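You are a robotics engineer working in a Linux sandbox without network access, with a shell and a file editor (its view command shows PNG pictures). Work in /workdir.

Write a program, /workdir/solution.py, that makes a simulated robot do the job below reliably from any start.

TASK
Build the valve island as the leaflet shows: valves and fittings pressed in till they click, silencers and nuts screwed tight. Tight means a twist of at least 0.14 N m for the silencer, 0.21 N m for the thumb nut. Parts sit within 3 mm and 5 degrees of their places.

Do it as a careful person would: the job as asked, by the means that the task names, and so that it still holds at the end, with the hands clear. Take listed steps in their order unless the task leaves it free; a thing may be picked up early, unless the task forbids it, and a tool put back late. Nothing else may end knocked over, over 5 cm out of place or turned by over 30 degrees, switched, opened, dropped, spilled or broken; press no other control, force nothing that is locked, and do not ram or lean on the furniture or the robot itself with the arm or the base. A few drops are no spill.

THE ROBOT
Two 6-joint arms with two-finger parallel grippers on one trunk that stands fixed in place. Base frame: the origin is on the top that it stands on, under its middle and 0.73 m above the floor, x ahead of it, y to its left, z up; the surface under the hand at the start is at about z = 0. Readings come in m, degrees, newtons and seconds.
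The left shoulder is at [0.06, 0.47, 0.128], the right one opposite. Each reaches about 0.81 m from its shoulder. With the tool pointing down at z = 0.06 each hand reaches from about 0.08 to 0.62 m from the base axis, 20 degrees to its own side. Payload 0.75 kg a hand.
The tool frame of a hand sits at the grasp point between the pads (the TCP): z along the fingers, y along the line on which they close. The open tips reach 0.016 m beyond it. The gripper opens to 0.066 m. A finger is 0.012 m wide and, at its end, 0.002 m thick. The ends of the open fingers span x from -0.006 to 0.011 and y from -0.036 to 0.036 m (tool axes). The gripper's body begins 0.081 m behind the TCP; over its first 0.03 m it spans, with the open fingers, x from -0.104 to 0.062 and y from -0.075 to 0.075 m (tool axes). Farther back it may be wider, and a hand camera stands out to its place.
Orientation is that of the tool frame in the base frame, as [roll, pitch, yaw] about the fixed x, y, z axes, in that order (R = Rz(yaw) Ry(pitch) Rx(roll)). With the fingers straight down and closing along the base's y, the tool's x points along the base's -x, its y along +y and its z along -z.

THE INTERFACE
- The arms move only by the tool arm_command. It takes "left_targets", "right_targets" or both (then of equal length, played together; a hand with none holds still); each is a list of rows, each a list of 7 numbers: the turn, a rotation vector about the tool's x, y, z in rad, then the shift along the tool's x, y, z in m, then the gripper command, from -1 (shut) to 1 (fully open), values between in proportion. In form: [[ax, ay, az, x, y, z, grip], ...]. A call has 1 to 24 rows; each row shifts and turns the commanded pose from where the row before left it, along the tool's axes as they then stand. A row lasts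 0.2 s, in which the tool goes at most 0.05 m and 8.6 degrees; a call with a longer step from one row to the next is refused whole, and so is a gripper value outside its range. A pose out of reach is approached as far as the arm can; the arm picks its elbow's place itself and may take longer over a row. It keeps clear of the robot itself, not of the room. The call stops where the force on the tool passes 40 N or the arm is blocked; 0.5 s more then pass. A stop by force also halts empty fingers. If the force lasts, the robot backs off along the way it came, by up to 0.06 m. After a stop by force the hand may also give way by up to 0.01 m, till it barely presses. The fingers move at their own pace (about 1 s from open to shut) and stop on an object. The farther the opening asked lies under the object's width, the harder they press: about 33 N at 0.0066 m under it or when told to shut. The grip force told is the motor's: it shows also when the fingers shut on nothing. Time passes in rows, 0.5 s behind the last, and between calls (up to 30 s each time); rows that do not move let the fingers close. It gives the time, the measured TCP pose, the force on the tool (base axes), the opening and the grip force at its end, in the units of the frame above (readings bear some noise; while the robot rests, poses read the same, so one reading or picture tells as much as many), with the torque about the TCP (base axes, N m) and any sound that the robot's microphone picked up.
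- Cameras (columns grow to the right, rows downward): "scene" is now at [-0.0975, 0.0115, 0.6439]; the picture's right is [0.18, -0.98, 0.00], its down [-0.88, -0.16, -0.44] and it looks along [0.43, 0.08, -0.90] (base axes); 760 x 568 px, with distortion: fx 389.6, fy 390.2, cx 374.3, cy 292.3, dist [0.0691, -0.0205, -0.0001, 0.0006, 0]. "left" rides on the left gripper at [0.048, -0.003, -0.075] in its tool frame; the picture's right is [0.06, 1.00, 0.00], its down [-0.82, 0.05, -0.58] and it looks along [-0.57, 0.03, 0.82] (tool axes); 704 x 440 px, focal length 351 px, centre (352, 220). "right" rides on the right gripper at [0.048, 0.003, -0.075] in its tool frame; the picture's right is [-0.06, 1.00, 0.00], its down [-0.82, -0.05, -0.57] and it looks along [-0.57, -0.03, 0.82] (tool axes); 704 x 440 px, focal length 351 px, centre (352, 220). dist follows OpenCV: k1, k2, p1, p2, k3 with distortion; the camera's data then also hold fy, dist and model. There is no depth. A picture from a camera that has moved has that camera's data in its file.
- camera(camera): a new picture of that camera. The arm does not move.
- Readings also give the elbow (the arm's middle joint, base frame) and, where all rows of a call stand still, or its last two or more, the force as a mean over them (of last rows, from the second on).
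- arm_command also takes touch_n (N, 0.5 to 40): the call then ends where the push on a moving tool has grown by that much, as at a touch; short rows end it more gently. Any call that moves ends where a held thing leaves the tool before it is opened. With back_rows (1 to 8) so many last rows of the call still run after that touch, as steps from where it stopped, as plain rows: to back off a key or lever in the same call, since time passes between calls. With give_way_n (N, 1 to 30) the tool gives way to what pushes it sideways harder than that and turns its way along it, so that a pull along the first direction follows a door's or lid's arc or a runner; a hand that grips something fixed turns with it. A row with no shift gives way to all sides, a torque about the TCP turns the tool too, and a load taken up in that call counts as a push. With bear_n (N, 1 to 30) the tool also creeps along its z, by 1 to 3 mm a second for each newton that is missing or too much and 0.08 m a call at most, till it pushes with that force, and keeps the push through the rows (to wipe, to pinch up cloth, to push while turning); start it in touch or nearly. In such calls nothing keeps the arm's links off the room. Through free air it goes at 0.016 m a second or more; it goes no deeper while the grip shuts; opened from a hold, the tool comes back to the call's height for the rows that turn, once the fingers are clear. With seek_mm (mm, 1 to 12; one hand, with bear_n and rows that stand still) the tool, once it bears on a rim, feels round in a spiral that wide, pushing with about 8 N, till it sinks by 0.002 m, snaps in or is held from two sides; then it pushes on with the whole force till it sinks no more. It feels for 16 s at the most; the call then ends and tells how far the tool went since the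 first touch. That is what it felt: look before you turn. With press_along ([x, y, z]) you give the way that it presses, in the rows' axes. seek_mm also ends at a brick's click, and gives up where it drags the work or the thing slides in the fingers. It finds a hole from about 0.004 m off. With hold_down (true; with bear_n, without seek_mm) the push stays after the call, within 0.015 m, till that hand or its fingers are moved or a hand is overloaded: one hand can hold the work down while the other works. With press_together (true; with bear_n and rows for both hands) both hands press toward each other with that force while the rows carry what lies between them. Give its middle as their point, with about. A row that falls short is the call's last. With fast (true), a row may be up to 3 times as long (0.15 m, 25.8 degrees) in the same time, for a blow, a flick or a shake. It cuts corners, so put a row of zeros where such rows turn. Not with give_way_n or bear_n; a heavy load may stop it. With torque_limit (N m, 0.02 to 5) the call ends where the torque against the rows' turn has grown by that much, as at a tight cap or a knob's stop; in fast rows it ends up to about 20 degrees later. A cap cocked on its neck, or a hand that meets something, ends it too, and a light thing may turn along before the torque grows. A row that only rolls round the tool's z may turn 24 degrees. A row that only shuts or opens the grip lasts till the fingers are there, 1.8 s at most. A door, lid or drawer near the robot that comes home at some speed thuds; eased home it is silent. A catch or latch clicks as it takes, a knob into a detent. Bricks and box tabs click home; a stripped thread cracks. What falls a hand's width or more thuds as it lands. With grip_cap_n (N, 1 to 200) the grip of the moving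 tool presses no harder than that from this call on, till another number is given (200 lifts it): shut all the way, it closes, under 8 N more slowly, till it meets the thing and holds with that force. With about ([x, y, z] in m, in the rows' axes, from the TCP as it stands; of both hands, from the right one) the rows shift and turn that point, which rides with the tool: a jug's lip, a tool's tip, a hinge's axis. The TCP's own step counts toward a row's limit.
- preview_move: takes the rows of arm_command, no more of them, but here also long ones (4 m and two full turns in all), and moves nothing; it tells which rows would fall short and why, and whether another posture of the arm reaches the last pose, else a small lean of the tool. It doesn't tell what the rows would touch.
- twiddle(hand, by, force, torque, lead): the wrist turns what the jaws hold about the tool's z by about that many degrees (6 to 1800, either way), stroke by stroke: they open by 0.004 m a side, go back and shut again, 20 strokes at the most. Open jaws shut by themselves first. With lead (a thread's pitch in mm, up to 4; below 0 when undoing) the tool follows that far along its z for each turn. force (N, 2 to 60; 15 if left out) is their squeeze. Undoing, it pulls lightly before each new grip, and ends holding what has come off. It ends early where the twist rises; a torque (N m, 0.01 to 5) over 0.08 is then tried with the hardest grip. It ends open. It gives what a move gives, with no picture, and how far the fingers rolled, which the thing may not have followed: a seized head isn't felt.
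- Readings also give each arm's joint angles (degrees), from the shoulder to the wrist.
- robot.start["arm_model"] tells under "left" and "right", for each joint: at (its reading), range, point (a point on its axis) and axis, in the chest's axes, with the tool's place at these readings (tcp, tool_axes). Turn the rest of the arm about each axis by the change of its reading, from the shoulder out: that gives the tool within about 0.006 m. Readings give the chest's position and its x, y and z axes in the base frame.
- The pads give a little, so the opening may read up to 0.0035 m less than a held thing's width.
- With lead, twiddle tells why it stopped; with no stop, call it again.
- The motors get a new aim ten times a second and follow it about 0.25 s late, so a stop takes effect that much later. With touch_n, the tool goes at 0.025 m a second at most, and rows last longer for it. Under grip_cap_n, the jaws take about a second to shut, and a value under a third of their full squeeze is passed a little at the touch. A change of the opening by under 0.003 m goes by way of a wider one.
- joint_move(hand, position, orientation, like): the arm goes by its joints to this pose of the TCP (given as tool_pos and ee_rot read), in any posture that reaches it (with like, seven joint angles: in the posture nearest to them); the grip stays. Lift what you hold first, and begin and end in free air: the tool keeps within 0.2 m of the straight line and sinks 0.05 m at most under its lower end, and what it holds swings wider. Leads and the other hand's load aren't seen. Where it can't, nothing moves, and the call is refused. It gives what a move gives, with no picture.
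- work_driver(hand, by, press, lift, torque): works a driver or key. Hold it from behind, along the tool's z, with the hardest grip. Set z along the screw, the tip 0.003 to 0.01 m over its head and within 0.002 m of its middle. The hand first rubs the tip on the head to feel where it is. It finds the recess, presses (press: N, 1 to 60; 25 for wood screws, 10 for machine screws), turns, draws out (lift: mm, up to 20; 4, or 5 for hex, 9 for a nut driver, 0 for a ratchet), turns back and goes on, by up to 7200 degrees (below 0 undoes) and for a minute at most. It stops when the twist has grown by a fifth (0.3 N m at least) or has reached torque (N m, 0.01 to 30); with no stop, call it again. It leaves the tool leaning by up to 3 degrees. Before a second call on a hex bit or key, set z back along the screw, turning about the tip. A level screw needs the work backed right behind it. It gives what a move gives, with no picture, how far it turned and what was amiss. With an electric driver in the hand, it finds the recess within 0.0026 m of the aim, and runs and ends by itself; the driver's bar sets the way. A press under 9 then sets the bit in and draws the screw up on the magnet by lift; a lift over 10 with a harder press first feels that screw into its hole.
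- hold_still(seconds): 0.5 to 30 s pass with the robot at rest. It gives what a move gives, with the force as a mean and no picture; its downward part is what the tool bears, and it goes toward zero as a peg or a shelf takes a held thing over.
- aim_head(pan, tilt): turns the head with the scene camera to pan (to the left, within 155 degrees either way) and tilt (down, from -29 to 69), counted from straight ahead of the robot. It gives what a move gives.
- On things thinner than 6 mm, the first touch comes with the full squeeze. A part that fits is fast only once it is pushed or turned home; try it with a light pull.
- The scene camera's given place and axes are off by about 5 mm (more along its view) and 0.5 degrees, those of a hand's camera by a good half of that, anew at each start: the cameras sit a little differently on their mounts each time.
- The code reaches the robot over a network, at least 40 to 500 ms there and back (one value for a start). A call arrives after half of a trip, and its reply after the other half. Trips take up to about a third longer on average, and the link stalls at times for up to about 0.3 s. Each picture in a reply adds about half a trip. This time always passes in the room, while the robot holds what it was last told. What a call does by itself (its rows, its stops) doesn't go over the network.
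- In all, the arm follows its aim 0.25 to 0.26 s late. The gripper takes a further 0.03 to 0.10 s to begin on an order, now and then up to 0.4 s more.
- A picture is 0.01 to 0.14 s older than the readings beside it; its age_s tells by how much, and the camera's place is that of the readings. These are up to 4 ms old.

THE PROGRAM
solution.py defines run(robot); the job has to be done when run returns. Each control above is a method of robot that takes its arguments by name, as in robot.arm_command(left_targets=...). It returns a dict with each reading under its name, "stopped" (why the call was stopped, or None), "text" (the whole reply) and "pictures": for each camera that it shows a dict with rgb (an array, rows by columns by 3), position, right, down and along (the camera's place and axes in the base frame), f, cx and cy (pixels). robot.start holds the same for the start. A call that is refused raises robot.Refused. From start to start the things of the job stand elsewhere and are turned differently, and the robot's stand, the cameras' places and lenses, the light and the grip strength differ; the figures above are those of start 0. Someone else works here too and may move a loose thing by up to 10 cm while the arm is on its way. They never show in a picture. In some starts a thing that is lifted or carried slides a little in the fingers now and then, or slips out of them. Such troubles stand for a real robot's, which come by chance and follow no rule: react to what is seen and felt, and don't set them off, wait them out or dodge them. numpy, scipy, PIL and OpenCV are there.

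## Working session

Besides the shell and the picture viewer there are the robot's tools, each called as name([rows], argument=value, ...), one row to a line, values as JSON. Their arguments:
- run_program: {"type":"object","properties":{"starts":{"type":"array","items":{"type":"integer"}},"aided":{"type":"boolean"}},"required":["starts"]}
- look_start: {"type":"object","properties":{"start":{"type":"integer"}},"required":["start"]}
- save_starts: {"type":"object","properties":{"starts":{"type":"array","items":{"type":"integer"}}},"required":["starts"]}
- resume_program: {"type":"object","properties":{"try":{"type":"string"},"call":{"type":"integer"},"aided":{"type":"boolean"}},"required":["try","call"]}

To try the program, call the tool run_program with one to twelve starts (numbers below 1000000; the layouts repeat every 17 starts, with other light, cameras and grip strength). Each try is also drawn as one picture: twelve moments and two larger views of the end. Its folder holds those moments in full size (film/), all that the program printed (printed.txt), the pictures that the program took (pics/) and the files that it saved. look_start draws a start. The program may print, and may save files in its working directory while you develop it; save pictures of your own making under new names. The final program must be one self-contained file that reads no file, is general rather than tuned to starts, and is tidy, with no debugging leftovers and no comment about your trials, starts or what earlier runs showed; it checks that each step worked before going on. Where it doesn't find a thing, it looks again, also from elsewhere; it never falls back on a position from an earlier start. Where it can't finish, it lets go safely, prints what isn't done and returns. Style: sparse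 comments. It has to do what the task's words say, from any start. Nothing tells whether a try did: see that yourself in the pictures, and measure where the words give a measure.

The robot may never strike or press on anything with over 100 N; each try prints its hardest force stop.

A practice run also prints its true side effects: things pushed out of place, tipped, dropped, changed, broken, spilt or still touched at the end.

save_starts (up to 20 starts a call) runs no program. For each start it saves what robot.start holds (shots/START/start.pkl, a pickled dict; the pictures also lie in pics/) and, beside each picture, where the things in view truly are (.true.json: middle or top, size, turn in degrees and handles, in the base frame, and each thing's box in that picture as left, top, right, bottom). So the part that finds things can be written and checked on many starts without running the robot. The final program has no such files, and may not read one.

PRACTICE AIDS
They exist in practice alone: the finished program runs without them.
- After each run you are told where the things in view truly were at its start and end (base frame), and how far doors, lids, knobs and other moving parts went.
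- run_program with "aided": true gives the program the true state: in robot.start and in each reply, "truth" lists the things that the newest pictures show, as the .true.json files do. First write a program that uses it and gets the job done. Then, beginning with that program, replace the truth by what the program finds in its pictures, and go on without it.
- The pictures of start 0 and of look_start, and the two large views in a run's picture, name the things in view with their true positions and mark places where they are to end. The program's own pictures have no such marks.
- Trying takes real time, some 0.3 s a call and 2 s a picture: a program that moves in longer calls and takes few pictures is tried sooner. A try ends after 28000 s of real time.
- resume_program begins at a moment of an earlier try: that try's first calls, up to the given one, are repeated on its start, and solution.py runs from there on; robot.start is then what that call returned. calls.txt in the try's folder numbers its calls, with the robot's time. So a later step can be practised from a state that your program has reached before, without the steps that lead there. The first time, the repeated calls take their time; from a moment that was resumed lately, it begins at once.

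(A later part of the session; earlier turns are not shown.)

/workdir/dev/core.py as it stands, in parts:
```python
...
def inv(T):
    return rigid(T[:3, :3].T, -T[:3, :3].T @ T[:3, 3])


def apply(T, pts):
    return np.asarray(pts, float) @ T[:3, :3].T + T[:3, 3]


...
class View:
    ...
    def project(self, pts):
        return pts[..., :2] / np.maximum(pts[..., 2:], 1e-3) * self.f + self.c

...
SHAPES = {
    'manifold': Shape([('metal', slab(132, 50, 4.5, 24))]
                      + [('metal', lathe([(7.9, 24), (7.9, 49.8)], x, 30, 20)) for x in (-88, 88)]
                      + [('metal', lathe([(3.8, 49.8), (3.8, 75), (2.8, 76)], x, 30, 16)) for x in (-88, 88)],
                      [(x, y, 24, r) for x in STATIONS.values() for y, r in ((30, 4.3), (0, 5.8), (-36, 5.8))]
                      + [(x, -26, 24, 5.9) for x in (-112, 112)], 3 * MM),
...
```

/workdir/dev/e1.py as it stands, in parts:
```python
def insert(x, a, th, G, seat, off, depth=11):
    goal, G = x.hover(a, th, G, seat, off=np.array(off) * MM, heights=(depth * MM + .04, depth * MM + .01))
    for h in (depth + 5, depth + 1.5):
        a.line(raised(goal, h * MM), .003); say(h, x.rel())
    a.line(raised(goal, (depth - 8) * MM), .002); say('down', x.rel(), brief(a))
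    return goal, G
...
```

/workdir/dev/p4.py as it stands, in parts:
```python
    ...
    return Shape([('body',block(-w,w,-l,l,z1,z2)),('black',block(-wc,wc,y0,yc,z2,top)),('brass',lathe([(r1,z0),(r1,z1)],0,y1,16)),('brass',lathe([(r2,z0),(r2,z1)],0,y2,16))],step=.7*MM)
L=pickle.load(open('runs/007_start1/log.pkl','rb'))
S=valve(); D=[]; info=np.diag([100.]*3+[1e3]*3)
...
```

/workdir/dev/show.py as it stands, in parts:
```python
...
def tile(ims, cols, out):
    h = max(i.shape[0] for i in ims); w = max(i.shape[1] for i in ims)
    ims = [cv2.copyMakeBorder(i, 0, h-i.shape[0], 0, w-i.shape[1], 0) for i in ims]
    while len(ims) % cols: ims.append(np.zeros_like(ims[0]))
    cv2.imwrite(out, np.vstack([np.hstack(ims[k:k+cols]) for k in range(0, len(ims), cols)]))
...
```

run_program(starts=[17,18,19,20,21,22,23,24,25], aided=true)

```text
start 17: the program ran to its end; ended at 45 s after 20 calls; force stops 0; side effects: none; picture: runs/012_start17/film.png
truly, at the start (base frame, m): manifold middle [0.271, 0.07, 0.038], turned -95.0 degrees; clamp rail middle [0.141, 0.251, 0.015], turned -113.0 degrees; kick valve middle [0.444, 0.191, 0.03], turned 28.0 degrees; lift valve middle [0.243, 0.377, 0.03], turned -45.0 degrees; belt valve middle [0.391, 0.016, 0.03], turned 30.0 degrees; tape valve middle [0.205, 0.455, 0.03], turned 31.0 degrees; tube fitting middle [0.363, 0.085, 0.016], turned 114.0 degrees; tube fitting middle [0.067, -0.063, 0.016], turned 29.0 degrees; tube fitting middle [0.42, -0.042, 0.016], turned 76.0 degrees; tube fitting middle [0.176, -0.151, 0.016], turned -72.0 degrees; silencer middle [0.271, -0.283, 0.026], turned 130.0 degrees; silencer middle [0.242, -0.146, 0.026], turned -66.0 degrees; thumb nut middle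 [0.198, -0.273, 0.014], turned -90.0 degrees; thumb nut middle [0.119, 0.046, 0.014], turned -33.0 degrees; fittings rack middle [0.333, -0.246, 0.01], turned -93.0 degrees; leaflet middle [0.605, 0.012, 0.133], turned -86.0 degrees
truly, at the end (base frame, m): manifold middle [0.271, 0.07, 0.038], turned -95.0 degrees; clamp rail middle [0.141, 0.251, 0.015], turned -113.0 degrees; kick valve middle [0.444, 0.191, 0.03], turned 28.0 degrees; lift valve middle [0.243, 0.377, 0.03], turned -45.0 degrees; belt valve middle [0.391, 0.016, 0.03], turned 30.0 degrees; tape valve middle [0.205, 0.455, 0.03], turned 31.0 degrees; tube fitting middle [0.363, 0.085, 0.016], turned 114.0 degrees; tube fitting middle [0.42, -0.042, 0.016], turned 76.0 degrees; tube fitting middle [0.176, -0.151, 0.016], turned -72.0 degrees; silencer middle [0.271, -0.283, 0.026], turned 130.0 degrees; silencer middle [0.242, -0.146, 0.026], turned -66.0 degrees; thumb nut middle [0.198, -0.273, 0.014], turned -90.0 degrees; thumb nut middle [0.119, 0.046, 0.014], turned -33.0 degrees; valve rack middle [0.34, 0.33, 0.01], turned -90.0 degrees; safety goggles middle [0.6, -0.5, 0.037], turned -78.0 degrees

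start 18: the program ran to its end; ended at 42 s after 19 calls; force stops 0; side effects: none; picture: runs/012_start18/film.png
truly, at the start (base frame, m): manifold middle [0.386, -0.006, 0.038], turned -131.0 degrees; clamp rail middle [0.3, 0.409, 0.015], turned 78.0 degrees; kick valve middle [0.095, 0.267, 0.011], turned 9.0 degrees; lift valve middle [0.298, 0.233, 0.03], turned 73.0 degrees; belt valve middle [0.475, 0.217, 0.03], turned -148.0 degrees; tape valve middle [0.444, 0.509, 0.03], turned 180.0 degrees; tube fitting middle [0.212, -0.05, 0.016], turned -45.0 degrees; tube fitting middle [0.167, 0.025, 0.016], turned 57.0 degrees; tube fitting middle [0.34, -0.359, 0.016], turned -56.0 degrees; tube fitting middle [0.384, -0.414, 0.016], turned -121.0 degrees; silencer middle [0.331, -0.214, 0.026], turned -11.0 degrees; silencer middle [0.488, -0.262, 0.026], turned -116.0 degrees; thumb nut middle [0.477, -0.2, 0.014], turned 4.0 degrees; thumb nut middle [0.232, -0.222, 0.014], turned 6.0 degrees; fittings rack middle [0.39, -0.24, 0.01], turned -90.0 degrees; valve rack middle [0.39, 0.33, 0.01], turned -90.0 degrees
truly, at the end (base frame, m): manifold middle [0.386, -0.006, 0.038], turned -131.0 degrees; clamp rail middle [0.3, 0.409, 0.015], turned 78.0 degrees; lift valve middle [0.298, 0.233, 0.03], turned 73.0 degrees; belt valve middle [0.475, 0.217, 0.03], turned -148.0 degrees; tape valve middle [0.444, 0.509, 0.03], turned 180.0 degrees; tube fitting middle [0.212, -0.05, 0.016], turned -45.0 degrees; tube fitting middle [0.167, 0.025, 0.016], turned 57.0 degrees; tube fitting middle [0.34, -0.359, 0.016], turned -56.0 degrees; tube fitting middle [0.384, -0.414, 0.016], turned -121.0 degrees; silencer middle [0.331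, -0.214, 0.026], turned -11.0 degrees; silencer middle [0.488, -0.262, 0.026], turned -116.0 degrees; thumb nut middle [0.477, -0.2, 0.014], turned 4.0 degrees; thumb nut middle [0.232, -0.222, 0.014], turned 6.0 degrees; valve rack middle [0.39, 0.33, 0.01], turned -90.0 degrees

start 19: the program ran to its end; ended at 44 s after 19 calls; force stops 0; side effects: none; picture: runs/012_start19/film.png
truly, at the start (base frame, m): manifold middle [0.208, -0.078, 0.038], turned 180.0 degrees; clamp rail middle [0.067, 0.19, 0.015], turned -31.0 degrees; kick valve middle [0.282, 0.135, 0.03], turned -17.0 degrees; lift valve middle [0.425, 0.302, 0.03], turned 179.0 degrees; belt valve middle [0.344, 0.072, 0.03], turned -1.0 degrees; tape valve middle [0.218, 0.336, 0.03], turned 64.0 degrees; tube fitting middle [0.276, 0.213, 0.016], turned 75.0 degrees; tube fitting middle [0.239, -0.204, 0.016], turned 157.0 degrees; tube fitting middle [0.447, -0.186, 0.016], turned -7.0 degrees; tube fitting middle [0.243, -0.248, 0.016], turned 161.0 degrees; silencer middle [0.212, 0.085, 0.026], turned 132.0 degrees; silencer middle [0.458, -0.092, 0.026], turned 173.0 degrees; thumb nut middle [0.258, -0.298, 0.014], turned 4.0 degrees; thumb nut middle [0.141, 0.067, 0.014], turned 163.0 degrees; leaflet middle [0.619, 0.102, 0.133], turned -90.0 degrees; fittings rack middle [0.34, -0.24, 0.01], turned -90.0 degrees
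truly, at the end (base frame, m): manifold middle [0.208, -0.078, 0.038], turned 180.0 degrees; clamp rail middle [0.067, 0.19, 0.015], turned -31.0 degrees; kick valve middle [0.282, 0.135, 0.03], turned -17.0 degrees; lift valve middle [0.425, 0.302, 0.03], turned 179.0 degrees; belt valve middle [0.344, 0.072, 0.03], turned -1.0 degrees; tape valve middle [0.218, 0.336, 0.03], turned 64.0 degrees; tube fitting middle [0.276, 0.213, 0.016], turned 75.0 degrees; tube fitting middle [0.239, -0.204, 0.016], turned 157.0 degrees; tube fitting middle [0.447, -0.186, 0.016], turned -7.0 degrees; tube fitting middle [0.243, -0.248, 0.016], turned 161.0 degrees; silencer middle [0.212, 0.085, 0.026], turned 132.0 degrees; silencer middle [0.458, -0.092, 0.026], turned 173.0 degrees; thumb nut middle [0.258, -0.298, 0.014], turned 4.0 degrees; thumb nut middle [0.141, 0.067, 0.014], turned 163.0 degrees; valve rack middle [0.34, 0.33, 0.01], turned -90.0 degrees; safety goggles middle [0.6, -0.5, 0.037], turned -78.0 degrees

start 20: the program ran to its end; ended at 45 s after 20 calls; force stops 0; side effects: none; picture: runs/012_start20/film.png
truly, at the start (base frame, m): manifold middle [0.391, 0.056, 0.038], turned -90.0 degrees; clamp rail middle [0.261, 0.468, 0.015], turned -74.0 degrees; kick valve middle [0.505, 0.356, 0.03], turned 168.0 degrees; lift valve middle [0.242, 0.24, 0.03], turned -37.0 degrees; belt valve middle [0.315, 0.25, 0.03], turned 3.0 degrees; tape valve middle [0.157, 0.308, 0.03], turned -5.0 degrees; tube fitting middle [0.307, -0.273, 0.016], turned 151.0 degrees; tube fitting middle [0.312, -0.155, 0.016], turned 32.0 degrees; tube fitting middle [0.354, -0.328, 0.016], turned 20.0 degrees; tube fitting middle [0.497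, -0.279, 0.016], turned 131.0 degrees; silencer middle [0.246, 0.088, 0.026], turned 113.0 degrees; silencer middle [0.292, 0.009, 0.026], turned -112.0 degrees; thumb nut middle [0.186, -0.059, 0.014], turned -151.0 degrees; thumb nut middle [0.229, -0.008, 0.014], turned 90.0 degrees; fittings rack middle [0.39, -0.19, 0.01], turned -90.0 degrees; leaflet middle [0.634, 0.069, 0.133], turned -77.0 degrees
truly, at the end (base frame, m): manifold middle [0.391, 0.056, 0.038], turned -90.0 degrees; clamp rail middle [0.261, 0.468, 0.015], turned -74.0 degrees; kick valve middle [0.505, 0.356, 0.03], turned 168.0 degrees; lift valve middle [0.242, 0.24, 0.03], turned -37.0 degrees; belt valve middle [0.315, 0.25, 0.03], turned 3.0 degrees; tape valve middle [0.157, 0.308, 0.03], turned -5.0 degrees; tube fitting middle [0.307, -0.273, 0.016], turned 151.0 degrees; tube fitting middle [0.312, -0.155, 0.016], turned 32.0 degrees; tube fitting middle [0.354, -0.328, 0.016], turned 20.0 degrees; tube fitting middle [0.497, -0.279, 0.016], turned 131.0 degrees; silencer middle [0.246, 0.088, 0.026], turned 113.0 degrees; silencer middle [0.292, 0.009, 0.026], turned -112.0 degrees; thumb nut middle [0.186, -0.059, 0.014], turned -151.0 degrees; thumb nut middle [0.229, -0.008, 0.014], turned 90.0 degrees; valve rack middle [0.39, 0.38, 0.01], turned -90.0 degrees

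start 21: the program ran to its end; ended at 42 s after 20 calls; force stops 0; side effects: none; picture: runs/012_start21/film.png
truly, at the start (base frame, m): manifold middle [0.409, -0.01, 0.038], turned -114.0 degrees; clamp rail middle [0.156, 0.101, 0.015], turned 19.0 degrees; kick valve middle [0.203, 0.225, 0.03], turned 27.0 degrees; lift valve middle [0.193, 0.327, 0.03], turned -105.0 degrees; belt valve middle [0.501, 0.207, 0.03], turned 142.0 degrees; tape valve middle [0.329, 0.444, 0.03], turned 63.0 degrees; tube fitting middle [0.534, -0.249, 0.016], turned -36.0 degrees; tube fitting middle [0.53, -0.182, 0.016], turned 175.0 degrees; tube fitting middle [0.273, 0.016, 0.016], turned -36.0 degrees; tube fitting middle [0.467, -0.176, 0.016], turned 166.0 degrees; silencer middle [0.197, 0.01, 0.026], turned 171.0 degrees; silencer middle [0.342, -0.424, 0.026], turned -178.0 degrees; thumb nut middle [0.231, -0.118, 0.014], turned -105.0 degrees; thumb nut middle [0.202, -0.26, 0.014], turned -63.0 degrees; fittings rack middle [0.39, -0.29, 0.01], turned -90.0 degrees; valve rack middle [0.39, 0.28, 0.01], turned -90.0 degrees
truly, at the end (base frame, m): manifold middle [0.409, -0.01, 0.038], turned -114.0 degrees; clamp rail middle [0.156, 0.101, 0.015], turned 19.0 degrees; kick valve middle [0.203, 0.225, 0.03], turned 27.0 degrees; lift valve middle [0.193, 0.327, 0.03], turned -105.0 degrees; belt valve middle [0.501, 0.207, 0.03], turned 142.0 degrees; tape valve middle [0.329, 0.444, 0.03], turned 63.0 degrees; tube fitting middle [0.534, -0.249, 0.016], turned -36.0 degrees; tube fitting middle [0.53, -0.182, 0.016], turned 175.0 degrees; tube fitting middle [0.273, 0.016, 0.016], turned -36.0 degrees; tube fitting middle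 [0.467, -0.176, 0.016], turned 166.0 degrees; silencer middle [0.197, 0.01, 0.026], turned 171.0 degrees; silencer middle [0.342, -0.424, 0.026], turned -178.0 degrees; thumb nut middle [0.231, -0.118, 0.014], turned -105.0 degrees; thumb nut middle [0.202, -0.26, 0.014], turned -63.0 degrees

start 22: the program ran to its end; ended at 44 s after 20 calls; force stops 0; side effects: none; picture: runs/012_start22/film.png
truly, at the start (base frame, m): manifold middle [0.418, 0.02, 0.038], turned -95.0 degrees; clamp rail middle [0.188, 0.029, 0.015], turned 140.0 degrees; kick valve middle [0.289, 0.176, 0.03], turned -51.0 degrees; lift valve middle [0.16, 0.172, 0.03], turned 142.0 degrees; belt valve middle [0.324, 0.455, 0.03], turned 27.0 degrees; tape valve middle [0.51, 0.222, 0.03], turned -63.0 degrees; tube fitting middle [0.429, -0.171, 0.016], turned 68.0 degrees; tube fitting middle [0.54, -0.353, 0.016], turned -4.0 degrees; tube fitting middle [0.263, -0.182, 0.016], turned 63.0 degrees; tube fitting middle [0.157, -0.256, 0.016], turned 58.0 degrees; silencer middle [0.435, -0.4, 0.026], turned -95.0 degrees; silencer middle [0.344, -0.16, 0.026], turned 77.0 degrees; thumb nut middle [0.32, -0.083, 0.014], turned 116.0 degrees; thumb nut middle [0.19, -0.396, 0.014], turned 1.0 degrees; valve rack middle [0.39, 0.28, 0.01], turned -90.0 degrees; fittings rack middle [0.38, -0.3, 0.01], turned -91.0 degrees
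truly, at the end (base frame, m): manifold middle [0.418, 0.02, 0.038], turned -95.0 degrees; clamp rail middle [0.188, 0.029, 0.015], turned 140.0 degrees; kick valve middle [0.289, 0.176, 0.03], turned -51.0 degrees; lift valve middle [0.16, 0.172, 0.03], turned 142.0 degrees; belt valve middle [0.324, 0.455, 0.03], turned 27.0 degrees; tape valve middle [0.51, 0.222, 0.03], turned -63.0 degrees; tube fitting middle [0.429, -0.171, 0.016], turned 68.0 degrees; tube fitting middle [0.54, -0.353, 0.016], turned -4.0 degrees; tube fitting middle [0.263, -0.182, 0.016], turned 63.0 degrees; tube fitting middle [0.157, -0.256, 0.016], turned 58.0 degrees; silencer middle [0.435, -0.4, 0.026], turned -95.0 degrees; silencer middle [0.344, -0.16, 0.026], turned 77.0 degrees; thumb nut middle [0.32, -0.083, 0.014], turned 116.0 degrees; thumb nut middle [0.19, -0.396, 0.014], turned 1.0 degrees; fittings rack middle [0.38, -0.3, 0.01], turned -91.0 degrees

start 23: the program ran to its end; ended at 43 s after 20 calls; force stops 0; side effects: none; picture: runs/012_start23/film.png
truly, at the start (base frame, m): manifold middle [0.356, 0.094, 0.038], turned -9.0 degrees; clamp rail middle [0.1, 0.106, 0.015], turned 79.0 degrees; kick valve middle [0.514, 0.233, 0.03], turned -71.0 degrees; lift valve middle [0.193, 0.415, 0.03], turned 1.0 degrees; belt valve middle [0.187, -0.057, 0.03], turned -74.0 degrees; tape valve middle [0.205, 0.348, 0.03], turned 108.0 degrees; tube fitting middle [0.287, -0.32, 0.016], turned -64.0 degrees; tube fitting middle [0.534, -0.171, 0.016], turned -103.0 degrees; tube fitting middle [0.43, -0.054, 0.016], turned 172.0 degrees; tube fitting middle [0.218, -0.263, 0.016], turned -139.0 degrees; silencer middle [0.182, -0.121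, 0.026], turned -139.0 degrees; silencer middle [0.317, -0.057, 0.026], turned -131.0 degrees; thumb nut middle [0.294, -0.123, 0.014], turned 121.0 degrees; thumb nut middle [0.255, -0.052, 0.014], turned 124.0 degrees; valve rack middle [0.39, 0.28, 0.01], turned -90.0 degrees; fittings rack middle [0.39, -0.29, 0.01], turned -90.0 degrees
truly, at the end (base frame, m): manifold middle [0.356, 0.094, 0.038], turned -9.0 degrees; clamp rail middle [0.1, 0.106, 0.015], turned 79.0 degrees; kick valve middle [0.514, 0.233, 0.03], turned -71.0 degrees; lift valve middle [0.193, 0.415, 0.03], turned 1.0 degrees; belt valve middle [0.187, -0.057, 0.03], turned -74.0 degrees; tape valve middle [0.205, 0.348, 0.03], turned 108.0 degrees; tube fitting middle [0.287, -0.32, 0.016], turned -64.0 degrees; tube fitting middle [0.534, -0.171, 0.016], turned -103.0 degrees; tube fitting middle [0.43, -0.054, 0.016], turned 172.0 degrees; tube fitting middle [0.218, -0.263, 0.016], turned -139.0 degrees; silencer middle [0.182, -0.121, 0.026], turned -139.0 degrees; silencer middle [0.317, -0.057, 0.026], turned -131.0 degrees; thumb nut middle [0.294, -0.123, 0.014], turned 121.0 degrees; thumb nut middle [0.255, -0.052, 0.014], turned 124.0 degrees

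start 24: the program ran to its end; ended at 47 s after 19 calls; force stops 0; side effects: none; picture: runs/012_start24/film.png
truly, at the start (base frame, m): manifold middle [0.209, 0.0, 0.038], turned 21.0 degrees; clamp rail middle [0.181, 0.217, 0.015], turned -106.0 degrees; kick valve middle [0.282, 0.291, 0.03], turned 43.0 degrees; lift valve middle [0.399, 0.397, 0.03], turned 64.0 degrees; belt valve middle [0.386, 0.05, 0.03], turned 2.0 degrees; tape valve middle [0.569, 0.19, 0.03], turned 31.0 degrees; tube fitting middle [0.475, -0.245, 0.016], turned 27.0 degrees; tube fitting middle [0.405, -0.474, 0.016], turned 64.0 degrees; tube fitting middle [0.508, -0.363, 0.016], turned 79.0 degrees; tube fitting middle [0.192, -0.437, 0.016], turned 50.0 degrees; silencer middle [0.19, -0.163, 0.026], turned 19.0 degrees; silencer middle [0.194, -0.344, 0.026], turned 39.0 degrees; thumb nut middle [0.272, -0.168, 0.014], turned -51.0 degrees; thumb nut middle [0.372, -0.197, 0.014], turned 53.0 degrees; fittings rack middle [0.39, -0.34, 0.01], turned -90.0 degrees; valve rack middle [0.39, 0.23, 0.01], turned -90.0 degrees
truly, at the end (base frame, m): manifold middle [0.209, 0.0, 0.038], turned 21.0 degrees; clamp rail middle [0.181, 0.217, 0.015], turned -106.0 degrees; kick valve middle [0.282, 0.291, 0.03], turned 43.0 degrees; lift valve middle [0.399, 0.397, 0.03], turned 64.0 degrees; belt valve middle [0.386, 0.05, 0.03], turned 2.0 degrees; tape valve middle [0.569, 0.19, 0.03], turned 31.0 degrees; tube fitting middle [0.475, -0.245, 0.016], turned 27.0 degrees; tube fitting middle [0.405, -0.474, 0.016], turned 64.0 degrees; tube fitting middle [0.508, -0.363, 0.016], turned 79.0 degrees; tube fitting middle [0.192, -0.437, 0.016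], turned 50.0 degrees; silencer middle [0.19, -0.163, 0.026], turned 19.0 degrees; silencer middle [0.194, -0.344, 0.026], turned 39.0 degrees; thumb nut middle [0.272, -0.168, 0.014], turned -51.0 degrees; thumb nut middle [0.372, -0.197, 0.014], turned 53.0 degrees; fittings rack middle [0.39, -0.34, 0.01], turned -90.0 degrees

start 25: the program ran to its end; ended at 38 s after 18 calls; force stops 0; side effects: none; picture: runs/012_start25/film.png
truly, at the start (base frame, m): manifold middle [0.317, -0.049, 0.038], turned -85.0 degrees; clamp rail middle [0.24, 0.33, 0.015], turned -75.0 degrees; kick valve middle [0.427, 0.379, 0.03], turned 114.0 degrees; lift valve middle [0.521, 0.013, 0.03], turned -23.0 degrees; belt valve middle [0.49, 0.203, 0.03], turned 139.0 degrees; tape valve middle [0.263, 0.135, 0.03], turned 104.0 degrees; tube fitting middle [0.095, -0.341, 0.016], turned 60.0 degrees; tube fitting middle [0.477, -0.194, 0.016], turned 62.0 degrees; tube fitting middle [0.223, -0.172, 0.016], turned -169.0 degrees; tube fitting middle [0.322, -0.454, 0.016], turned 171.0 degrees; silencer middle [0.226, -0.106, 0.026], turned -174.0 degrees; silencer middle [0.269, -0.279, 0.026], turned 58.0 degrees; thumb nut middle [0.486, -0.076, 0.014], turned -34.0 degrees; thumb nut middle [0.453, -0.142, 0.014], turned 139.0 degrees; fittings rack middle [0.39, -0.34, 0.01], turned -90.0 degrees; valve rack middle [0.39, 0.23, 0.01], turned -90.0 degrees
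truly, at the end (base frame, m): manifold middle [0.317, -0.049, 0.038], turned -85.0 degrees; clamp rail middle [0.24, 0.33, 0.015], turned -75.0 degrees; kick valve middle [0.427, 0.379, 0.03], turned 114.0 degrees; lift valve middle [0.521, 0.013, 0.03], turned -23.0 degrees; belt valve middle [0.49, 0.203, 0.03], turned 139.0 degrees; tape valve middle [0.263, 0.135, 0.03], turned 104.0 degrees; tube fitting middle [0.477, -0.194, 0.016], turned 62.0 degrees; tube fitting middle [0.223, -0.172, 0.016], turned -169.0 degrees; tube fitting middle [0.322, -0.454, 0.016], turned 171.0 degrees; silencer middle [0.226, -0.106, 0.026], turned -174.0 degrees; silencer middle [0.269, -0.279, 0.026], turned 58.0 degrees; thumb nut middle [0.486, -0.076, 0.014], turned -34.0 degrees; thumb nut middle [0.453, -0.142, 0.014], turned 139.0 degrees; fittings rack middle [0.39, -0.34, 0.01], turned -90.0 degrees
```

run_program(starts=[27,28,29,30,31,32,33,43], aided=true)

```text
start 27: the program ran to its end; ended at 42 s after 19 calls; force stops 0; side effects: none; picture: runs/013_start27/film.png
truly, at the start (base frame, m): manifold middle [0.284, -0.008, 0.038], turned -91.0 degrees; clamp rail middle [0.141, 0.187, 0.015], turned 1.0 degrees; kick valve middle [0.348, 0.433, 0.03], turned 86.0 degrees; lift valve middle [0.415, 0.063, 0.03], turned 151.0 degrees; belt valve middle [0.42, 0.144, 0.011], turned -168.0 degrees; tape valve middle [0.25, 0.318, 0.03], turned -171.0 degrees; tube fitting middle [0.288, -0.347, 0.016], turned -72.0 degrees; tube fitting middle [0.481, -0.291, 0.016], turned -147.0 degrees; tube fitting middle [0.424, -0.408, 0.016], turned 179.0 degrees; tube fitting middle [0.237, -0.25, 0.016], turned 58.0 degrees; silencer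 middle [0.474, -0.215, 0.026], turned -174.0 degrees; silencer middle [0.509, -0.144, 0.026], turned -46.0 degrees; thumb nut middle [0.178, 0.057, 0.014], turned 75.0 degrees; thumb nut middle [0.379, -0.438, 0.014], turned 39.0 degrees; fittings rack middle [0.39, -0.29, 0.01], turned -90.0 degrees; valve rack middle [0.458, 0.275, 0.01], turned -81.0 degrees
truly, at the end (base frame, m): manifold middle [0.284, -0.008, 0.038], turned -91.0 degrees; clamp rail middle [0.141, 0.187, 0.015], turned 1.0 degrees; kick valve middle [0.348, 0.433, 0.03], turned 86.0 degrees; lift valve middle [0.415, 0.063, 0.03], turned 151.0 degrees; belt valve middle [0.42, 0.144, 0.011], turned -168.0 degrees; tape valve middle [0.25, 0.318, 0.03], turned -171.0 degrees; tube fitting middle [0.288, -0.347, 0.016], turned -72.0 degrees; tube fitting middle [0.481, -0.291, 0.016], turned -147.0 degrees; tube fitting middle [0.424, -0.408, 0.016], turned 179.0 degrees; tube fitting middle [0.237, -0.25, 0.016], turned 58.0 degrees; silencer middle [0.474, -0.215, 0.026], turned -174.0 degrees; silencer middle [0.509, -0.144, 0.026], turned -46.0 degrees; thumb nut middle [0.178, 0.057, 0.014], turned 75.0 degrees; thumb nut middle [0.379, -0.438, 0.014], turned 39.0 degrees

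start 28: the program ran to its end; ended at 42 s after 19 calls; force stops 0; side effects: none; picture: runs/013_start28/film.png
truly, at the start (base frame, m): manifold middle [0.226, -0.098, 0.038], turned 12.0 degrees; clamp rail middle [0.074, 0.245, 0.015], turned 72.0 degrees; kick valve middle [0.229, 0.166, 0.03], turned -117.0 degrees; lift valve middle [0.422, -0.06, 0.03], turned -157.0 degrees; belt valve middle [0.466, 0.194, 0.03], turned -8.0 degrees; tape valve middle [0.244, 0.099, 0.03], turned 98.0 degrees; tube fitting middle [0.316, 0.018, 0.016], turned -66.0 degrees; tube fitting middle [0.201, -0.39, 0.016], turned 173.0 degrees; tube fitting middle [0.46, -0.168, 0.016], turned 104.0 degrees; tube fitting middle [0.235, -0.455, 0.016], turned -97.0 degrees; silencer middle [0.305, -0.409, 0.026], turned -63.0 degrees; silencer middle [0.451, -0.353, 0.026], turned -146.0 degrees; thumb nut middle [0.248, -0.306, 0.014], turned -7.0 degrees; thumb nut middle [0.179, -0.296, 0.014], turned 133.0 degrees; fittings rack middle [0.349, -0.308, 0.01], turned -105.0 degrees; valve rack middle [0.34, 0.23, 0.01], turned -90.0 degrees
truly, at the end (base frame, m): manifold middle [0.226, -0.098, 0.038], turned 12.0 degrees; kick valve middle [0.229, 0.166, 0.03], turned -117.0 degrees; lift valve middle [0.422, -0.06, 0.03], turned -157.0 degrees; belt valve middle [0.466, 0.194, 0.03], turned -8.0 degrees; tape valve middle [0.244, 0.099, 0.03], turned 98.0 degrees; tube fitting middle [0.316, 0.018, 0.016], turned -66.0 degrees; tube fitting middle [0.201, -0.39, 0.016], turned 173.0 degrees; tube fitting middle [0.46, -0.168, 0.016], turned 104.0 degrees; tube fitting middle [0.235, -0.455, 0.016], turned -97.0 degrees; silencer middle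 [0.305, -0.409, 0.026], turned -63.0 degrees; silencer middle [0.451, -0.353, 0.026], turned -146.0 degrees; thumb nut middle [0.248, -0.306, 0.014], turned -7.0 degrees; thumb nut middle [0.179, -0.296, 0.014], turned 133.0 degrees; safety goggles middle [0.6, -0.6, 0.037], turned -78.0 degrees; fittings rack middle [0.349, -0.308, 0.01], turned -105.0 degrees

start 29: the program ran to its end; ended at 38 s after 18 calls; force stops 0; side effects: none; picture: runs/013_start29/film.png
truly, at the start (base frame, m): manifold middle [0.214, -0.051, 0.038], turned 102.0 degrees; clamp rail middle [0.396, 0.135, 0.015], turned -172.0 degrees; kick valve middle [0.363, -0.038, 0.03], turned -55.0 degrees; lift valve middle [0.265, 0.216, 0.03], turned 73.0 degrees; belt valve middle [0.178, 0.318, 0.03], turned -161.0 degrees; tape valve middle [0.433, 0.032, 0.03], turned -98.0 degrees; tube fitting middle [0.231, -0.316, 0.016], turned 169.0 degrees; tube fitting middle [0.359, -0.116, 0.016], turned -63.0 degrees; tube fitting middle [0.48, -0.141, 0.016], turned 63.0 degrees; tube fitting middle [0.242, -0.358, 0.016], turned 57.0 degrees; silencer middle [0.309, -0.346, 0.026], turned 97.0 degrees; silencer middle [0.321, -0.24, 0.026], turned 43.0 degrees; thumb nut middle [0.5, -0.378, 0.014], turned 13.0 degrees; thumb nut middle [0.074, -0.328, 0.014], turned -118.0 degrees; fittings rack middle [0.39, -0.29, 0.01], turned -90.0 degrees; valve rack middle [0.39, 0.28, 0.01], turned -90.0 degrees
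truly, at the end (base frame, m): manifold middle [0.214, -0.051, 0.038], turned 102.0 degrees; clamp rail middle [0.396, 0.135, 0.015], turned -172.0 degrees; kick valve middle [0.363, -0.038, 0.03], turned -55.0 degrees; lift valve middle [0.265, 0.216, 0.03], turned 73.0 degrees; belt valve middle [0.178, 0.318, 0.03], turned -161.0 degrees; tape valve middle [0.433, 0.032, 0.03], turned -98.0 degrees; tube fitting middle [0.231, -0.316, 0.016], turned 169.0 degrees; tube fitting middle [0.359, -0.116, 0.016], turned -63.0 degrees; tube fitting middle [0.48, -0.141, 0.016], turned 63.0 degrees; tube fitting middle [0.242, -0.358, 0.016], turned 57.0 degrees; silencer middle [0.309, -0.346, 0.026], turned 97.0 degrees; silencer middle [0.321, -0.24, 0.026], turned 43.0 degrees; thumb nut middle [0.5, -0.378, 0.014], turned 13.0 degrees

start 30: the program ran to its end; ended at 50 s after 19 calls; force stops 0; side effects: none; picture: runs/013_start30/film.png
truly, at the start (base frame, m): manifold middle [0.258, -0.054, 0.038], turned -86.0 degrees; clamp rail middle [0.223, 0.328, 0.015], turned 84.0 degrees; kick valve middle [0.181, 0.17, 0.03], turned -97.0 degrees; lift valve middle [0.461, 0.172, 0.03], turned 56.0 degrees; belt valve middle [0.42, 0.27, 0.03], turned -7.0 degrees; tape valve middle [0.426, -0.033, 0.03], turned 34.0 degrees; tube fitting middle [0.407, -0.218, 0.016], turned 102.0 degrees; tube fitting middle [0.44, -0.153, 0.016], turned 71.0 degrees; tube fitting middle [0.176, -0.324, 0.016], turned -173.0 degrees; tube fitting middle [0.155, -0.264, 0.016], turned 130.0 degrees; silencer middle [0.123, -0.308, 0.026], turned 95.0 degrees; silencer middle [0.274, -0.333, 0.026], turned 17.0 degrees; thumb nut middle [0.157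, -0.031, 0.014], turned -4.0 degrees; thumb nut middle [0.431, -0.421, 0.014], turned -26.0 degrees; valve rack middle [0.34, 0.23, 0.01], turned -90.0 degrees; leaflet middle [0.616, -0.101, 0.133], turned -95.0 degrees
truly, at the end (base frame, m): manifold middle [0.258, -0.054, 0.038], turned -86.0 degrees; clamp rail middle [0.223, 0.328, 0.015], turned 84.0 degrees; kick valve middle [0.181, 0.17, 0.03], turned -97.0 degrees; lift valve middle [0.461, 0.172, 0.03], turned 56.0 degrees; belt valve middle [0.42, 0.27, 0.03], turned -7.0 degrees; tape valve middle [0.426, -0.033, 0.03], turned 34.0 degrees; tube fitting middle [0.407, -0.218, 0.016], turned 102.0 degrees; tube fitting middle [0.44, -0.153, 0.016], turned 71.0 degrees; tube fitting middle [0.176, -0.324, 0.016], turned -173.0 degrees; tube fitting middle [0.155, -0.264, 0.016], turned 130.0 degrees; silencer middle [0.123, -0.308, 0.026], turned 95.0 degrees; silencer middle [0.274, -0.333, 0.026], turned 17.0 degrees; thumb nut middle [0.157, -0.031, 0.014], turned -4.0 degrees; thumb nut middle [0.431, -0.421, 0.014], turned -26.0 degrees; fittings rack middle [0.34, -0.34, 0.01], turned -90.0 degrees; safety goggles middle [0.6, -0.6, 0.037], turned -78.0 degrees

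start 31: the program ran to its end; ended at 45 s after 19 calls; force stops 0; side effects: none; picture: runs/013_start31/film.png
truly, at the start (base frame, m): manifold middle [0.225, -0.02, 0.038], turned 2.0 degrees; clamp rail middle [0.3, 0.316, 0.015], turned -104.0 degrees; kick valve middle [0.15, 0.283, 0.03], turned 23.0 degrees; lift valve middle [0.449, 0.078, 0.03], turned 143.0 degrees; belt valve middle [0.153, 0.128, 0.03], turned -14.0 degrees; tape valve middle [0.521, 0.37, 0.03], turned 44.0 degrees; tube fitting middle [0.297, -0.367, 0.016], turned -108.0 degrees; tube fitting middle [0.497, -0.39, 0.016], turned 95.0 degrees; tube fitting middle [0.275, -0.298, 0.016], turned -12.0 degrees; tube fitting middle [0.097, -0.229, 0.016], turned -81.0 degrees; silencer middle [0.475, -0.23, 0.012], turned 112.0 degrees; silencer middle [0.292, -0.223, 0.026], turned 146.0 degrees; thumb nut middle [0.424, -0.161, 0.014], turned -169.0 degrees; thumb nut middle [0.326, -0.51, 0.014], turned -133.0 degrees; valve rack middle [0.39, 0.23, 0.01], turned -90.0 degrees; fittings rack middle [0.39, -0.34, 0.01], turned -90.0 degrees
truly, at the end (base frame, m): manifold middle [0.225, -0.02, 0.038], turned 2.0 degrees; clamp rail middle [0.3, 0.316, 0.015], turned -104.0 degrees; kick valve middle [0.15, 0.283, 0.03], turned 23.0 degrees; lift valve middle [0.449, 0.078, 0.03], turned 143.0 degrees; belt valve middle [0.153, 0.128, 0.03], turned -14.0 degrees; tape valve middle [0.521, 0.37, 0.03], turned 44.0 degrees; tube fitting middle [0.297, -0.367, 0.016], turned -108.0 degrees; tube fitting middle [0.497, -0.39, 0.016], turned 95.0 degrees; tube fitting middle [0.275, -0.298, 0.016], turned -12.0 degrees; tube fitting middle [0.097,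 -0.229, 0.016], turned -81.0 degrees; silencer middle [0.475, -0.23, 0.012], turned 112.0 degrees; silencer middle [0.292, -0.223, 0.026], turned 146.0 degrees; thumb nut middle [0.424, -0.161, 0.014], turned -169.0 degrees; thumb nut middle [0.326, -0.51, 0.014], turned -133.0 degrees; fittings rack middle [0.39, -0.34, 0.01], turned -90.0 degrees

start 32: the program ran to its end; ended at 43 s after 20 calls; force stops 0; side effects: none; picture: runs/013_start32/film.png
truly, at the start (base frame, m): manifold middle [0.323, 0.105, 0.038], turned -95.0 degrees; clamp rail middle [0.036, 0.257, 0.015], turned -8.0 degrees; kick valve middle [0.221, 0.181, 0.03], turned -178.0 degrees; lift valve middle [0.203, 0.402, 0.03], turned -41.0 degrees; belt valve middle [0.458, 0.197, 0.03], turned 124.0 degrees; tape valve middle [0.437, 0.096, 0.03], turned 117.0 degrees; tube fitting middle [0.466, -0.294, 0.016], turned 64.0 degrees; tube fitting middle [0.193, 0.093, 0.016], turned 150.0 degrees; tube fitting middle [0.266, -0.145, 0.016], turned -15.0 degrees; tube fitting middle [0.34, -0.309, 0.016], turned 108.0 degrees; silencer middle [0.308, -0.147, 0.026], turned -46.0 degrees; silencer middle [0.462, -0.118, 0.026], turned 107.0 degrees; thumb nut middle [0.206, -0.053, 0.014], turned 13.0 degrees; thumb nut middle [0.534, -0.129, 0.014], turned -29.0 degrees; fittings rack middle [0.39, -0.19, 0.01], turned -90.0 degrees; valve rack middle [0.39, 0.38, 0.01], turned -90.0 degrees
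truly, at the end (base frame, m): manifold middle [0.323, 0.105, 0.038], turned -95.0 degrees; clamp rail middle [0.036, 0.257, 0.015], turned -8.0 degrees; kick valve middle [0.221, 0.181, 0.03], turned -178.0 degrees; lift valve middle [0.203, 0.402, 0.03], turned -41.0 degrees; belt valve middle [0.458, 0.197, 0.03], turned 124.0 degrees; tape valve middle [0.437, 0.096, 0.03], turned 117.0 degrees; tube fitting middle [0.466, -0.294, 0.016], turned 64.0 degrees; tube fitting middle [0.193, 0.093, 0.016], turned 150.0 degrees; tube fitting middle [0.266, -0.145, 0.016], turned -15.0 degrees; tube fitting middle [0.34, -0.309, 0.016], turned 108.0 degrees; silencer middle [0.308, -0.147, 0.026], turned -46.0 degrees; silencer middle [0.462, -0.118, 0.026], turned 107.0 degrees; thumb nut middle [0.206, -0.053, 0.014], turned 13.0 degrees; thumb nut middle [0.534, -0.129, 0.014], turned -29.0 degrees; valve rack middle [0.39, 0.38, 0.01], turned -90.0 degrees

start 33: the program ran to its end; ended at 42 s after 19 calls; force stops 0; side effects: none; picture: runs/013_start33/film.png
truly, at the start (base frame, m): manifold middle [0.358, 0.049, 0.038], turned -180.0 degrees; clamp rail middle [0.163, 0.328, 0.015], turned 76.0 degrees; kick valve middle [0.329, 0.413, 0.03], turned -162.0 degrees; lift valve middle [0.259, 0.214, 0.03], turned 162.0 degrees; belt valve middle [0.517, 0.255, 0.011], turned -177.0 degrees; tape valve middle [0.416, 0.404, 0.03], turned -6.0 degrees; tube fitting middle [0.28, -0.267, 0.016], turned 62.0 degrees; tube fitting middle [0.307, -0.197, 0.016], turned -146.0 degrees; tube fitting middle [0.341, -0.131, 0.016], turned -135.0 degrees; tube fitting middle [0.261, -0.398, 0.016], turned 62.0 degrees; silencer middle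 [0.377, -0.257, 0.026], turned 147.0 degrees; silencer middle [0.174, -0.29, 0.026], turned 120.0 degrees; thumb nut middle [0.278, -0.136, 0.014], turned 1.0 degrees; thumb nut middle [0.387, -0.094, 0.014], turned 70.0 degrees; fittings rack middle [0.45, -0.321, 0.01], turned -79.0 degrees; valve rack middle [0.44, 0.23, 0.01], turned -84.0 degrees
truly, at the end (base frame, m): manifold middle [0.358, 0.049, 0.038], turned -180.0 degrees; clamp rail middle [0.163, 0.328, 0.015], turned 76.0 degrees; kick valve middle [0.329, 0.413, 0.03], turned -162.0 degrees; lift valve middle [0.259, 0.214, 0.03], turned 162.0 degrees; belt valve middle [0.517, 0.255, 0.011], turned -177.0 degrees; tape valve middle [0.416, 0.404, 0.03], turned -6.0 degrees; tube fitting middle [0.28, -0.267, 0.016], turned 62.0 degrees; tube fitting middle [0.307, -0.197, 0.016], turned -146.0 degrees; tube fitting middle [0.341, -0.131, 0.016], turned -135.0 degrees; tube fitting middle [0.261, -0.398, 0.016], turned 62.0 degrees; silencer middle [0.377, -0.257, 0.026], turned 147.0 degrees; silencer middle [0.174, -0.29, 0.026], turned 120.0 degrees; thumb nut middle [0.278, -0.136, 0.014], turned 1.0 degrees; thumb nut middle [0.387, -0.094, 0.014], turned 70.0 degrees

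start 43: the program ran to its end; ended at 46 s after 20 calls; force stops 0; side effects: none; picture: runs/013_start43/film.png
truly, at the start (base frame, m): manifold middle [0.336, 0.006, 0.038], turned -90.0 degrees; clamp rail middle [0.3, 0.269, 0.015], turned -96.0 degrees; kick valve middle [0.441, 0.05, 0.03], turned 161.0 degrees; lift valve middle [0.498, 0.272, 0.03], turned 72.0 degrees; belt valve middle [0.311, 0.479, 0.03], turned 72.0 degrees; tape valve middle [0.219, 0.179, 0.03], turned -46.0 degrees; tube fitting middle [0.207, 0.042, 0.016], turned -7.0 degrees; tube fitting middle [0.095, -0.07, 0.016], turned 113.0 degrees; tube fitting middle [0.445, -0.09, 0.016], turned 83.0 degrees; tube fitting middle [0.272, -0.19, 0.016], turned -31.0 degrees; silencer middle [0.322, -0.36, 0.026], turned -151.0 degrees; silencer middle [0.427, -0.171, 0.026], turned 145.0 degrees; thumb nut middle [0.154, 0.009, 0.014], turned 133.0 degrees; thumb nut middle [0.098, -0.003, 0.014], turned 159.0 degrees; fittings rack middle [0.39, -0.29, 0.01], turned -90.0 degrees; valve rack middle [0.39, 0.28, 0.01], turned -90.0 degrees
truly, at the end (base frame, m): manifold middle [0.336, 0.006, 0.038], turned -90.0 degrees; clamp rail middle [0.3, 0.269, 0.015], turned -96.0 degrees; kick valve middle [0.441, 0.05, 0.03], turned 161.0 degrees; lift valve middle [0.498, 0.272, 0.03], turned 72.0 degrees; belt valve middle [0.311, 0.479, 0.03], turned 72.0 degrees; tape valve middle [0.219, 0.179, 0.03], turned -46.0 degrees; tube fitting middle [0.207, 0.042, 0.016], turned -7.0 degrees; tube fitting middle [0.095, -0.07, 0.016], turned 113.0 degrees; tube fitting middle [0.445, -0.09, 0.016], turned 83.0 degrees; tube fitting middle [0.272, -0.19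, 0.016], turned -31.0 degrees; silencer middle [0.322, -0.36, 0.026], turned -151.0 degrees; silencer middle [0.427, -0.171, 0.026], turned 145.0 degrees; thumb nut middle [0.154, 0.009, 0.014], turned 133.0 degrees; thumb nut middle [0.098, -0.003, 0.014], turned 159.0 degrees
```

```bash
cd /workdir && cat > dev/data.py <<'EOF'
import sys,glob,pickle; sys.path.insert(0,'/workdir/dev')
from core import *
np.set_printoptions(precision=2,suppress=True,linewidth=200)
RUNS={int(d.split('start')[1])%17:d for d in glob.glob('/workdir/runs/01[23]_*')}
def load(l): return pickle.load(open(RUNS[l]+'/log.pkl','rb'))
NAMES = {'kick valve': 'kick', 'lift valve': 'lift', 'belt valve': 'belt', 'tape valve': 'tape', 'tube fitting': 'fitting', 'thumb nut': 'nut', 'clamp rail': 'rail'}
def truth(D):
    out=[]
    for e in D['log']:
        for t in e['truth'] or []:
            if not any(o['name']==t['name'] and np.linalg.norm(np.subtract(o['centre'],t['centre']))<.004 for o in out): out.append(t)
    return out
EOF
cat > dev/s1.py <<'EOF'
from data import *
from show import tile
ims=[]
for l in range(17):
    D=load(l); e=D['log'][1]; T=truth(D)
    lf=[t for t in T if t['name']=='leaflet'][0]; print(l,lf['centre'],lf['yaw'],[ (t['name'],t['centre'],t['size']) for t in T if t['name'] not in NAMES and t['name'] not in SHAPES and 'rack' not in t['name'] and t['name']!='leaflet'])
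    b=[t for t in e['truth'] if t['name']=='leaflet'][0]['box']
    im=e['pic']['rgb'][b[1]:b[3],b[0]:b[2],::-1]; h,w=im.shape[:2]
    im=cv2.resize(im[int(h*.1):int(h*.6),int(w*.2):int(w*.55)],(300,280),interpolation=cv2.INTER_CUBIC); ims.append(im)
tile(ims,6,'v/a.png')
EOF
python dev/s1.py
```

```text
0 [0.605, 0.012, 0.133] -86.0 [('safety goggles', [0.6, -0.5, 0.037], [0.164, 0.159, 0.076])]Traceback (most recent call last):
  File "/workdir/dev/s1.py", line 7, in <module>
    b=[t for t in e['truth'] if t['name']=='leaflet'][0]['box']
      ~~~~~~~~~~~~~~~~~~~~~~~~~~~~~~~~~~~~~~~~~~~~~~~^^^
IndexError: list index out of range
```

View /workdir/v/a.png

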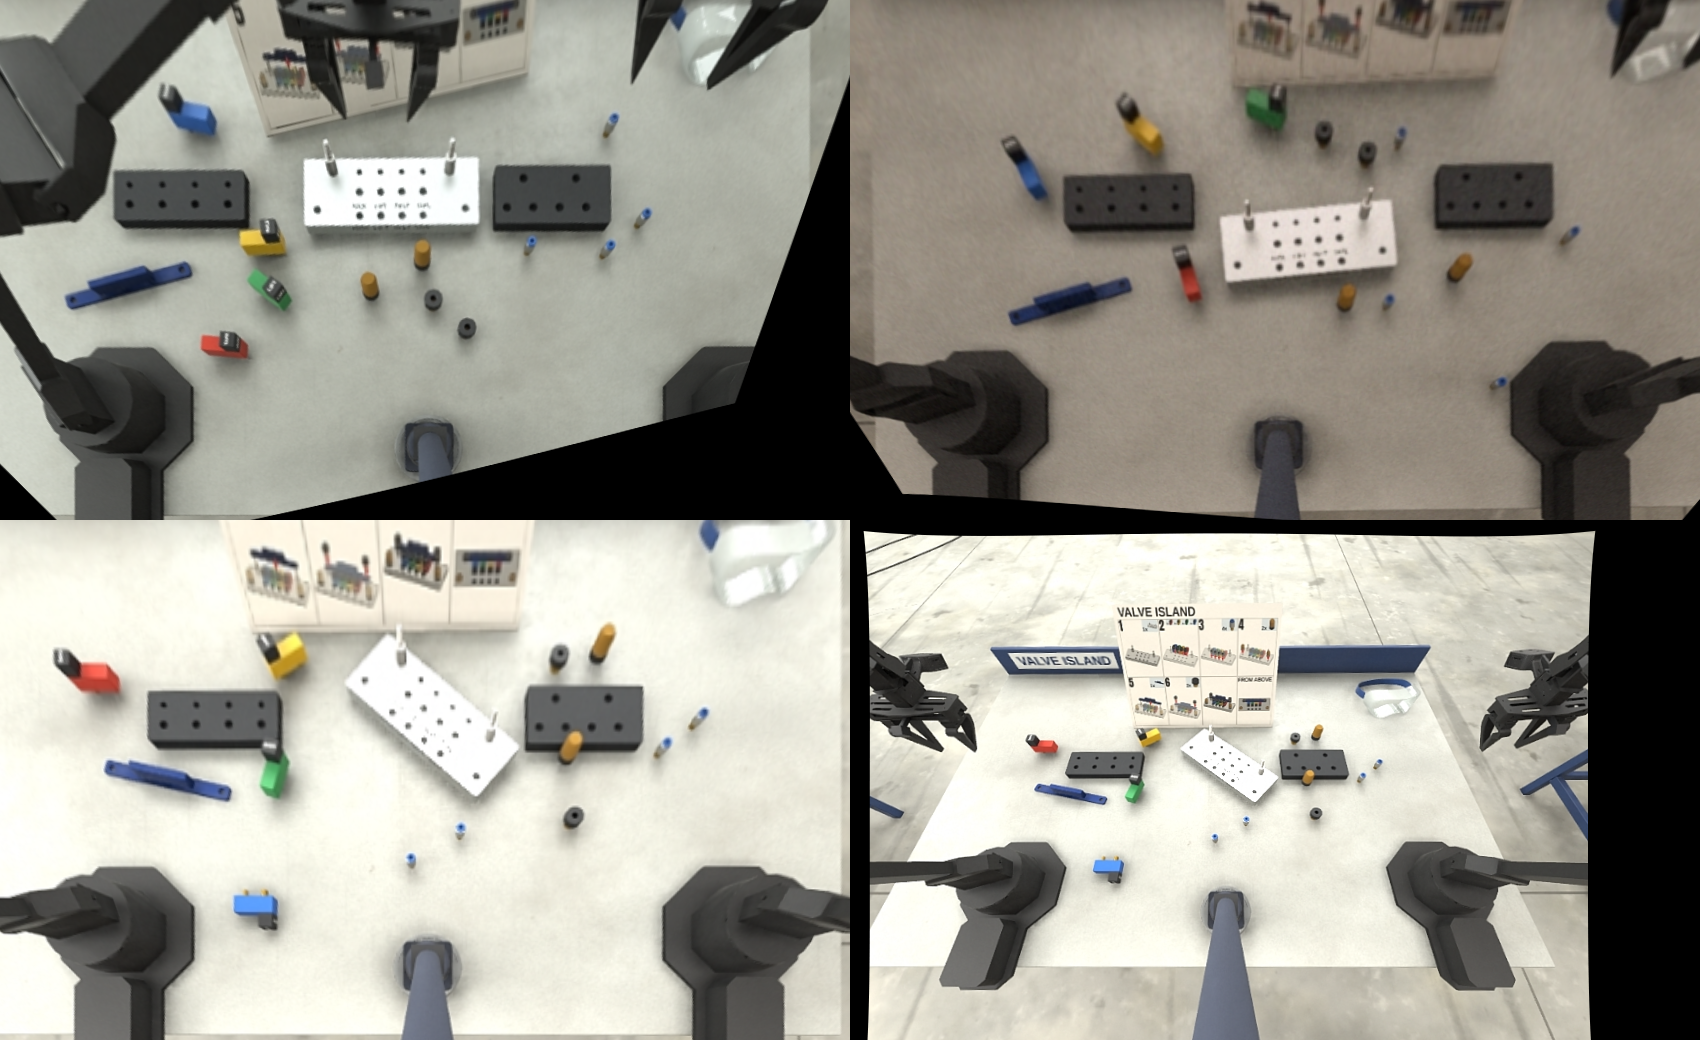

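```bash
cd /workdir && cat > dev/s1.py <<'EOF'
from data import *
from show import tile
ims=[]
for l in range(17):
    D=load(l); e=D['log'][1]; T=truth(D)
    lf=[t for t in T if t['name']=='leaflet']
    print(l,[(t['centre'],t['yaw']) for t in lf],[ (t['name'],t['centre']) for t in T if t['name'] not in NAMES and t['name'] not in SHAPES and 'rack' not in t['name'] and t['name']!='leaflet'], e['pic']['along'], D['log'][0]['pic']['position'])
    v=View(e['pic']); c=lf[0]['centre'] if lf else [.62,0,.13]
    uv=v.project(apply(inv(v.read),c)).astype(int)
    ims.append(cv2.resize(v.rgb[max(uv[1]-80,0):uv[1]+80,uv[0]-110:uv[0]+110,::-1],None,fx=1.4,fy=1.4,interpolation=cv2.INTER_CUBIC))
tile(ims,6,'v/a.png')
EOF
python dev/s1.py
```

```text
0 [([0.605, 0.012, 0.133], -86.0)] [('safety goggles', [0.6, -0.5, 0.037])] [ 0.82  0.   -0.57] [-0.09  0.    0.65]
1 [([0.629, 0.068, 0.133], -89.0)] [('safety goggles', [0.65, -0.5, 0.037])] [ 0.82  0.   -0.57] [-0.09  0.    0.65]
2 [([0.619, 0.102, 0.133], -90.0)] [('safety goggles', [0.6, -0.5, 0.037])] [ 0.82  0.   -0.57] [-0.09  0.    0.65]
3 [([0.634, 0.069, 0.133], -77.0)] [('safety goggles', [0.65, -0.45, 0.037])] [ 0.82  0.   -0.57] [-0.09  0.    0.65]
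4 [([0.661, -0.008, 0.133], -89.0)] [('safety goggles', [0.65, -0.55, 0.037])] [ 0.82  0.   -0.57] [-0.09  0.    0.65]
5 [([0.642, -0.037, 0.133], -83.0)] [('safety goggles', [0.65, -0.55, 0.037])] [ 0.82 -0.   -0.57] [-0.09 -0.    0.65]
6 [([0.665, -0.081, 0.133], -92.0)] [('safety goggles', [0.65, -0.55, 0.037])] [ 0.82  0.   -0.57] [-0.09  0.    0.65]
7 [([0.643, -0.092, 0.133], -80.0)] [('safety goggles', [0.65, -0.6, 0.037])] [ 0.82  0.   -0.57] [-0.09  0.    0.65]
8 [([0.675, -0.142, 0.133], -89.0)] [('safety goggles', [0.65, -0.6, 0.037])] [ 0.82  0.   -0.57] [-0.09 -0.    0.65]
9 [([0.654, 0.043, 0.133], -93.0)] [('safety goggles', [0.65, -0.55, 0.037])] [ 0.82  0.   -0.57] [-0.09  0.    0.65]
10 [([0.672, -0.003, 0.133], -90.0)] [('safety goggles', [0.65, -0.55, 0.037])] [ 0.82  0.   -0.57] [-0.09  0.    0.65]
11 [([0.586, -0.147, 0.133], -90.0)] [('safety goggles', [0.6, -0.6, 0.037])] [ 0.82 -0.   -0.57] [-0.09 -0.    0.65]
12 [([0.62, -0.002, 0.133], -89.0)] [('safety goggles', [0.65, -0.55, 0.037])] [ 0.82  0.   -0.57] [-0.09 -0.    0.65]
13 [([0.616, -0.101, 0.133], -95.0)] [('safety goggles', [0.6, -0.6, 0.037])] [ 0.82 -0.   -0.57] [-0.09 -0.    0.65]
14 [([0.66, -0.121, 0.133], -93.0)] [('safety goggles', [0.65, -0.6, 0.037])] [ 0.82 -0.   -0.57] [-0.09 -0.    0.65]
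15 [([0.62, 0.154, 0.133], -91.0)] [('safety goggles', [0.65, -0.45, 0.037])] [ 0.82  0.   -0.57] [-0.09  0.    0.64]
16 [([0.644, 0.031, 0.133], -89.0)] [('safety goggles', [0.65, -0.55, 0.037])] [ 0.82  0.   -0.57] [-0.09  0.    0.65]
```

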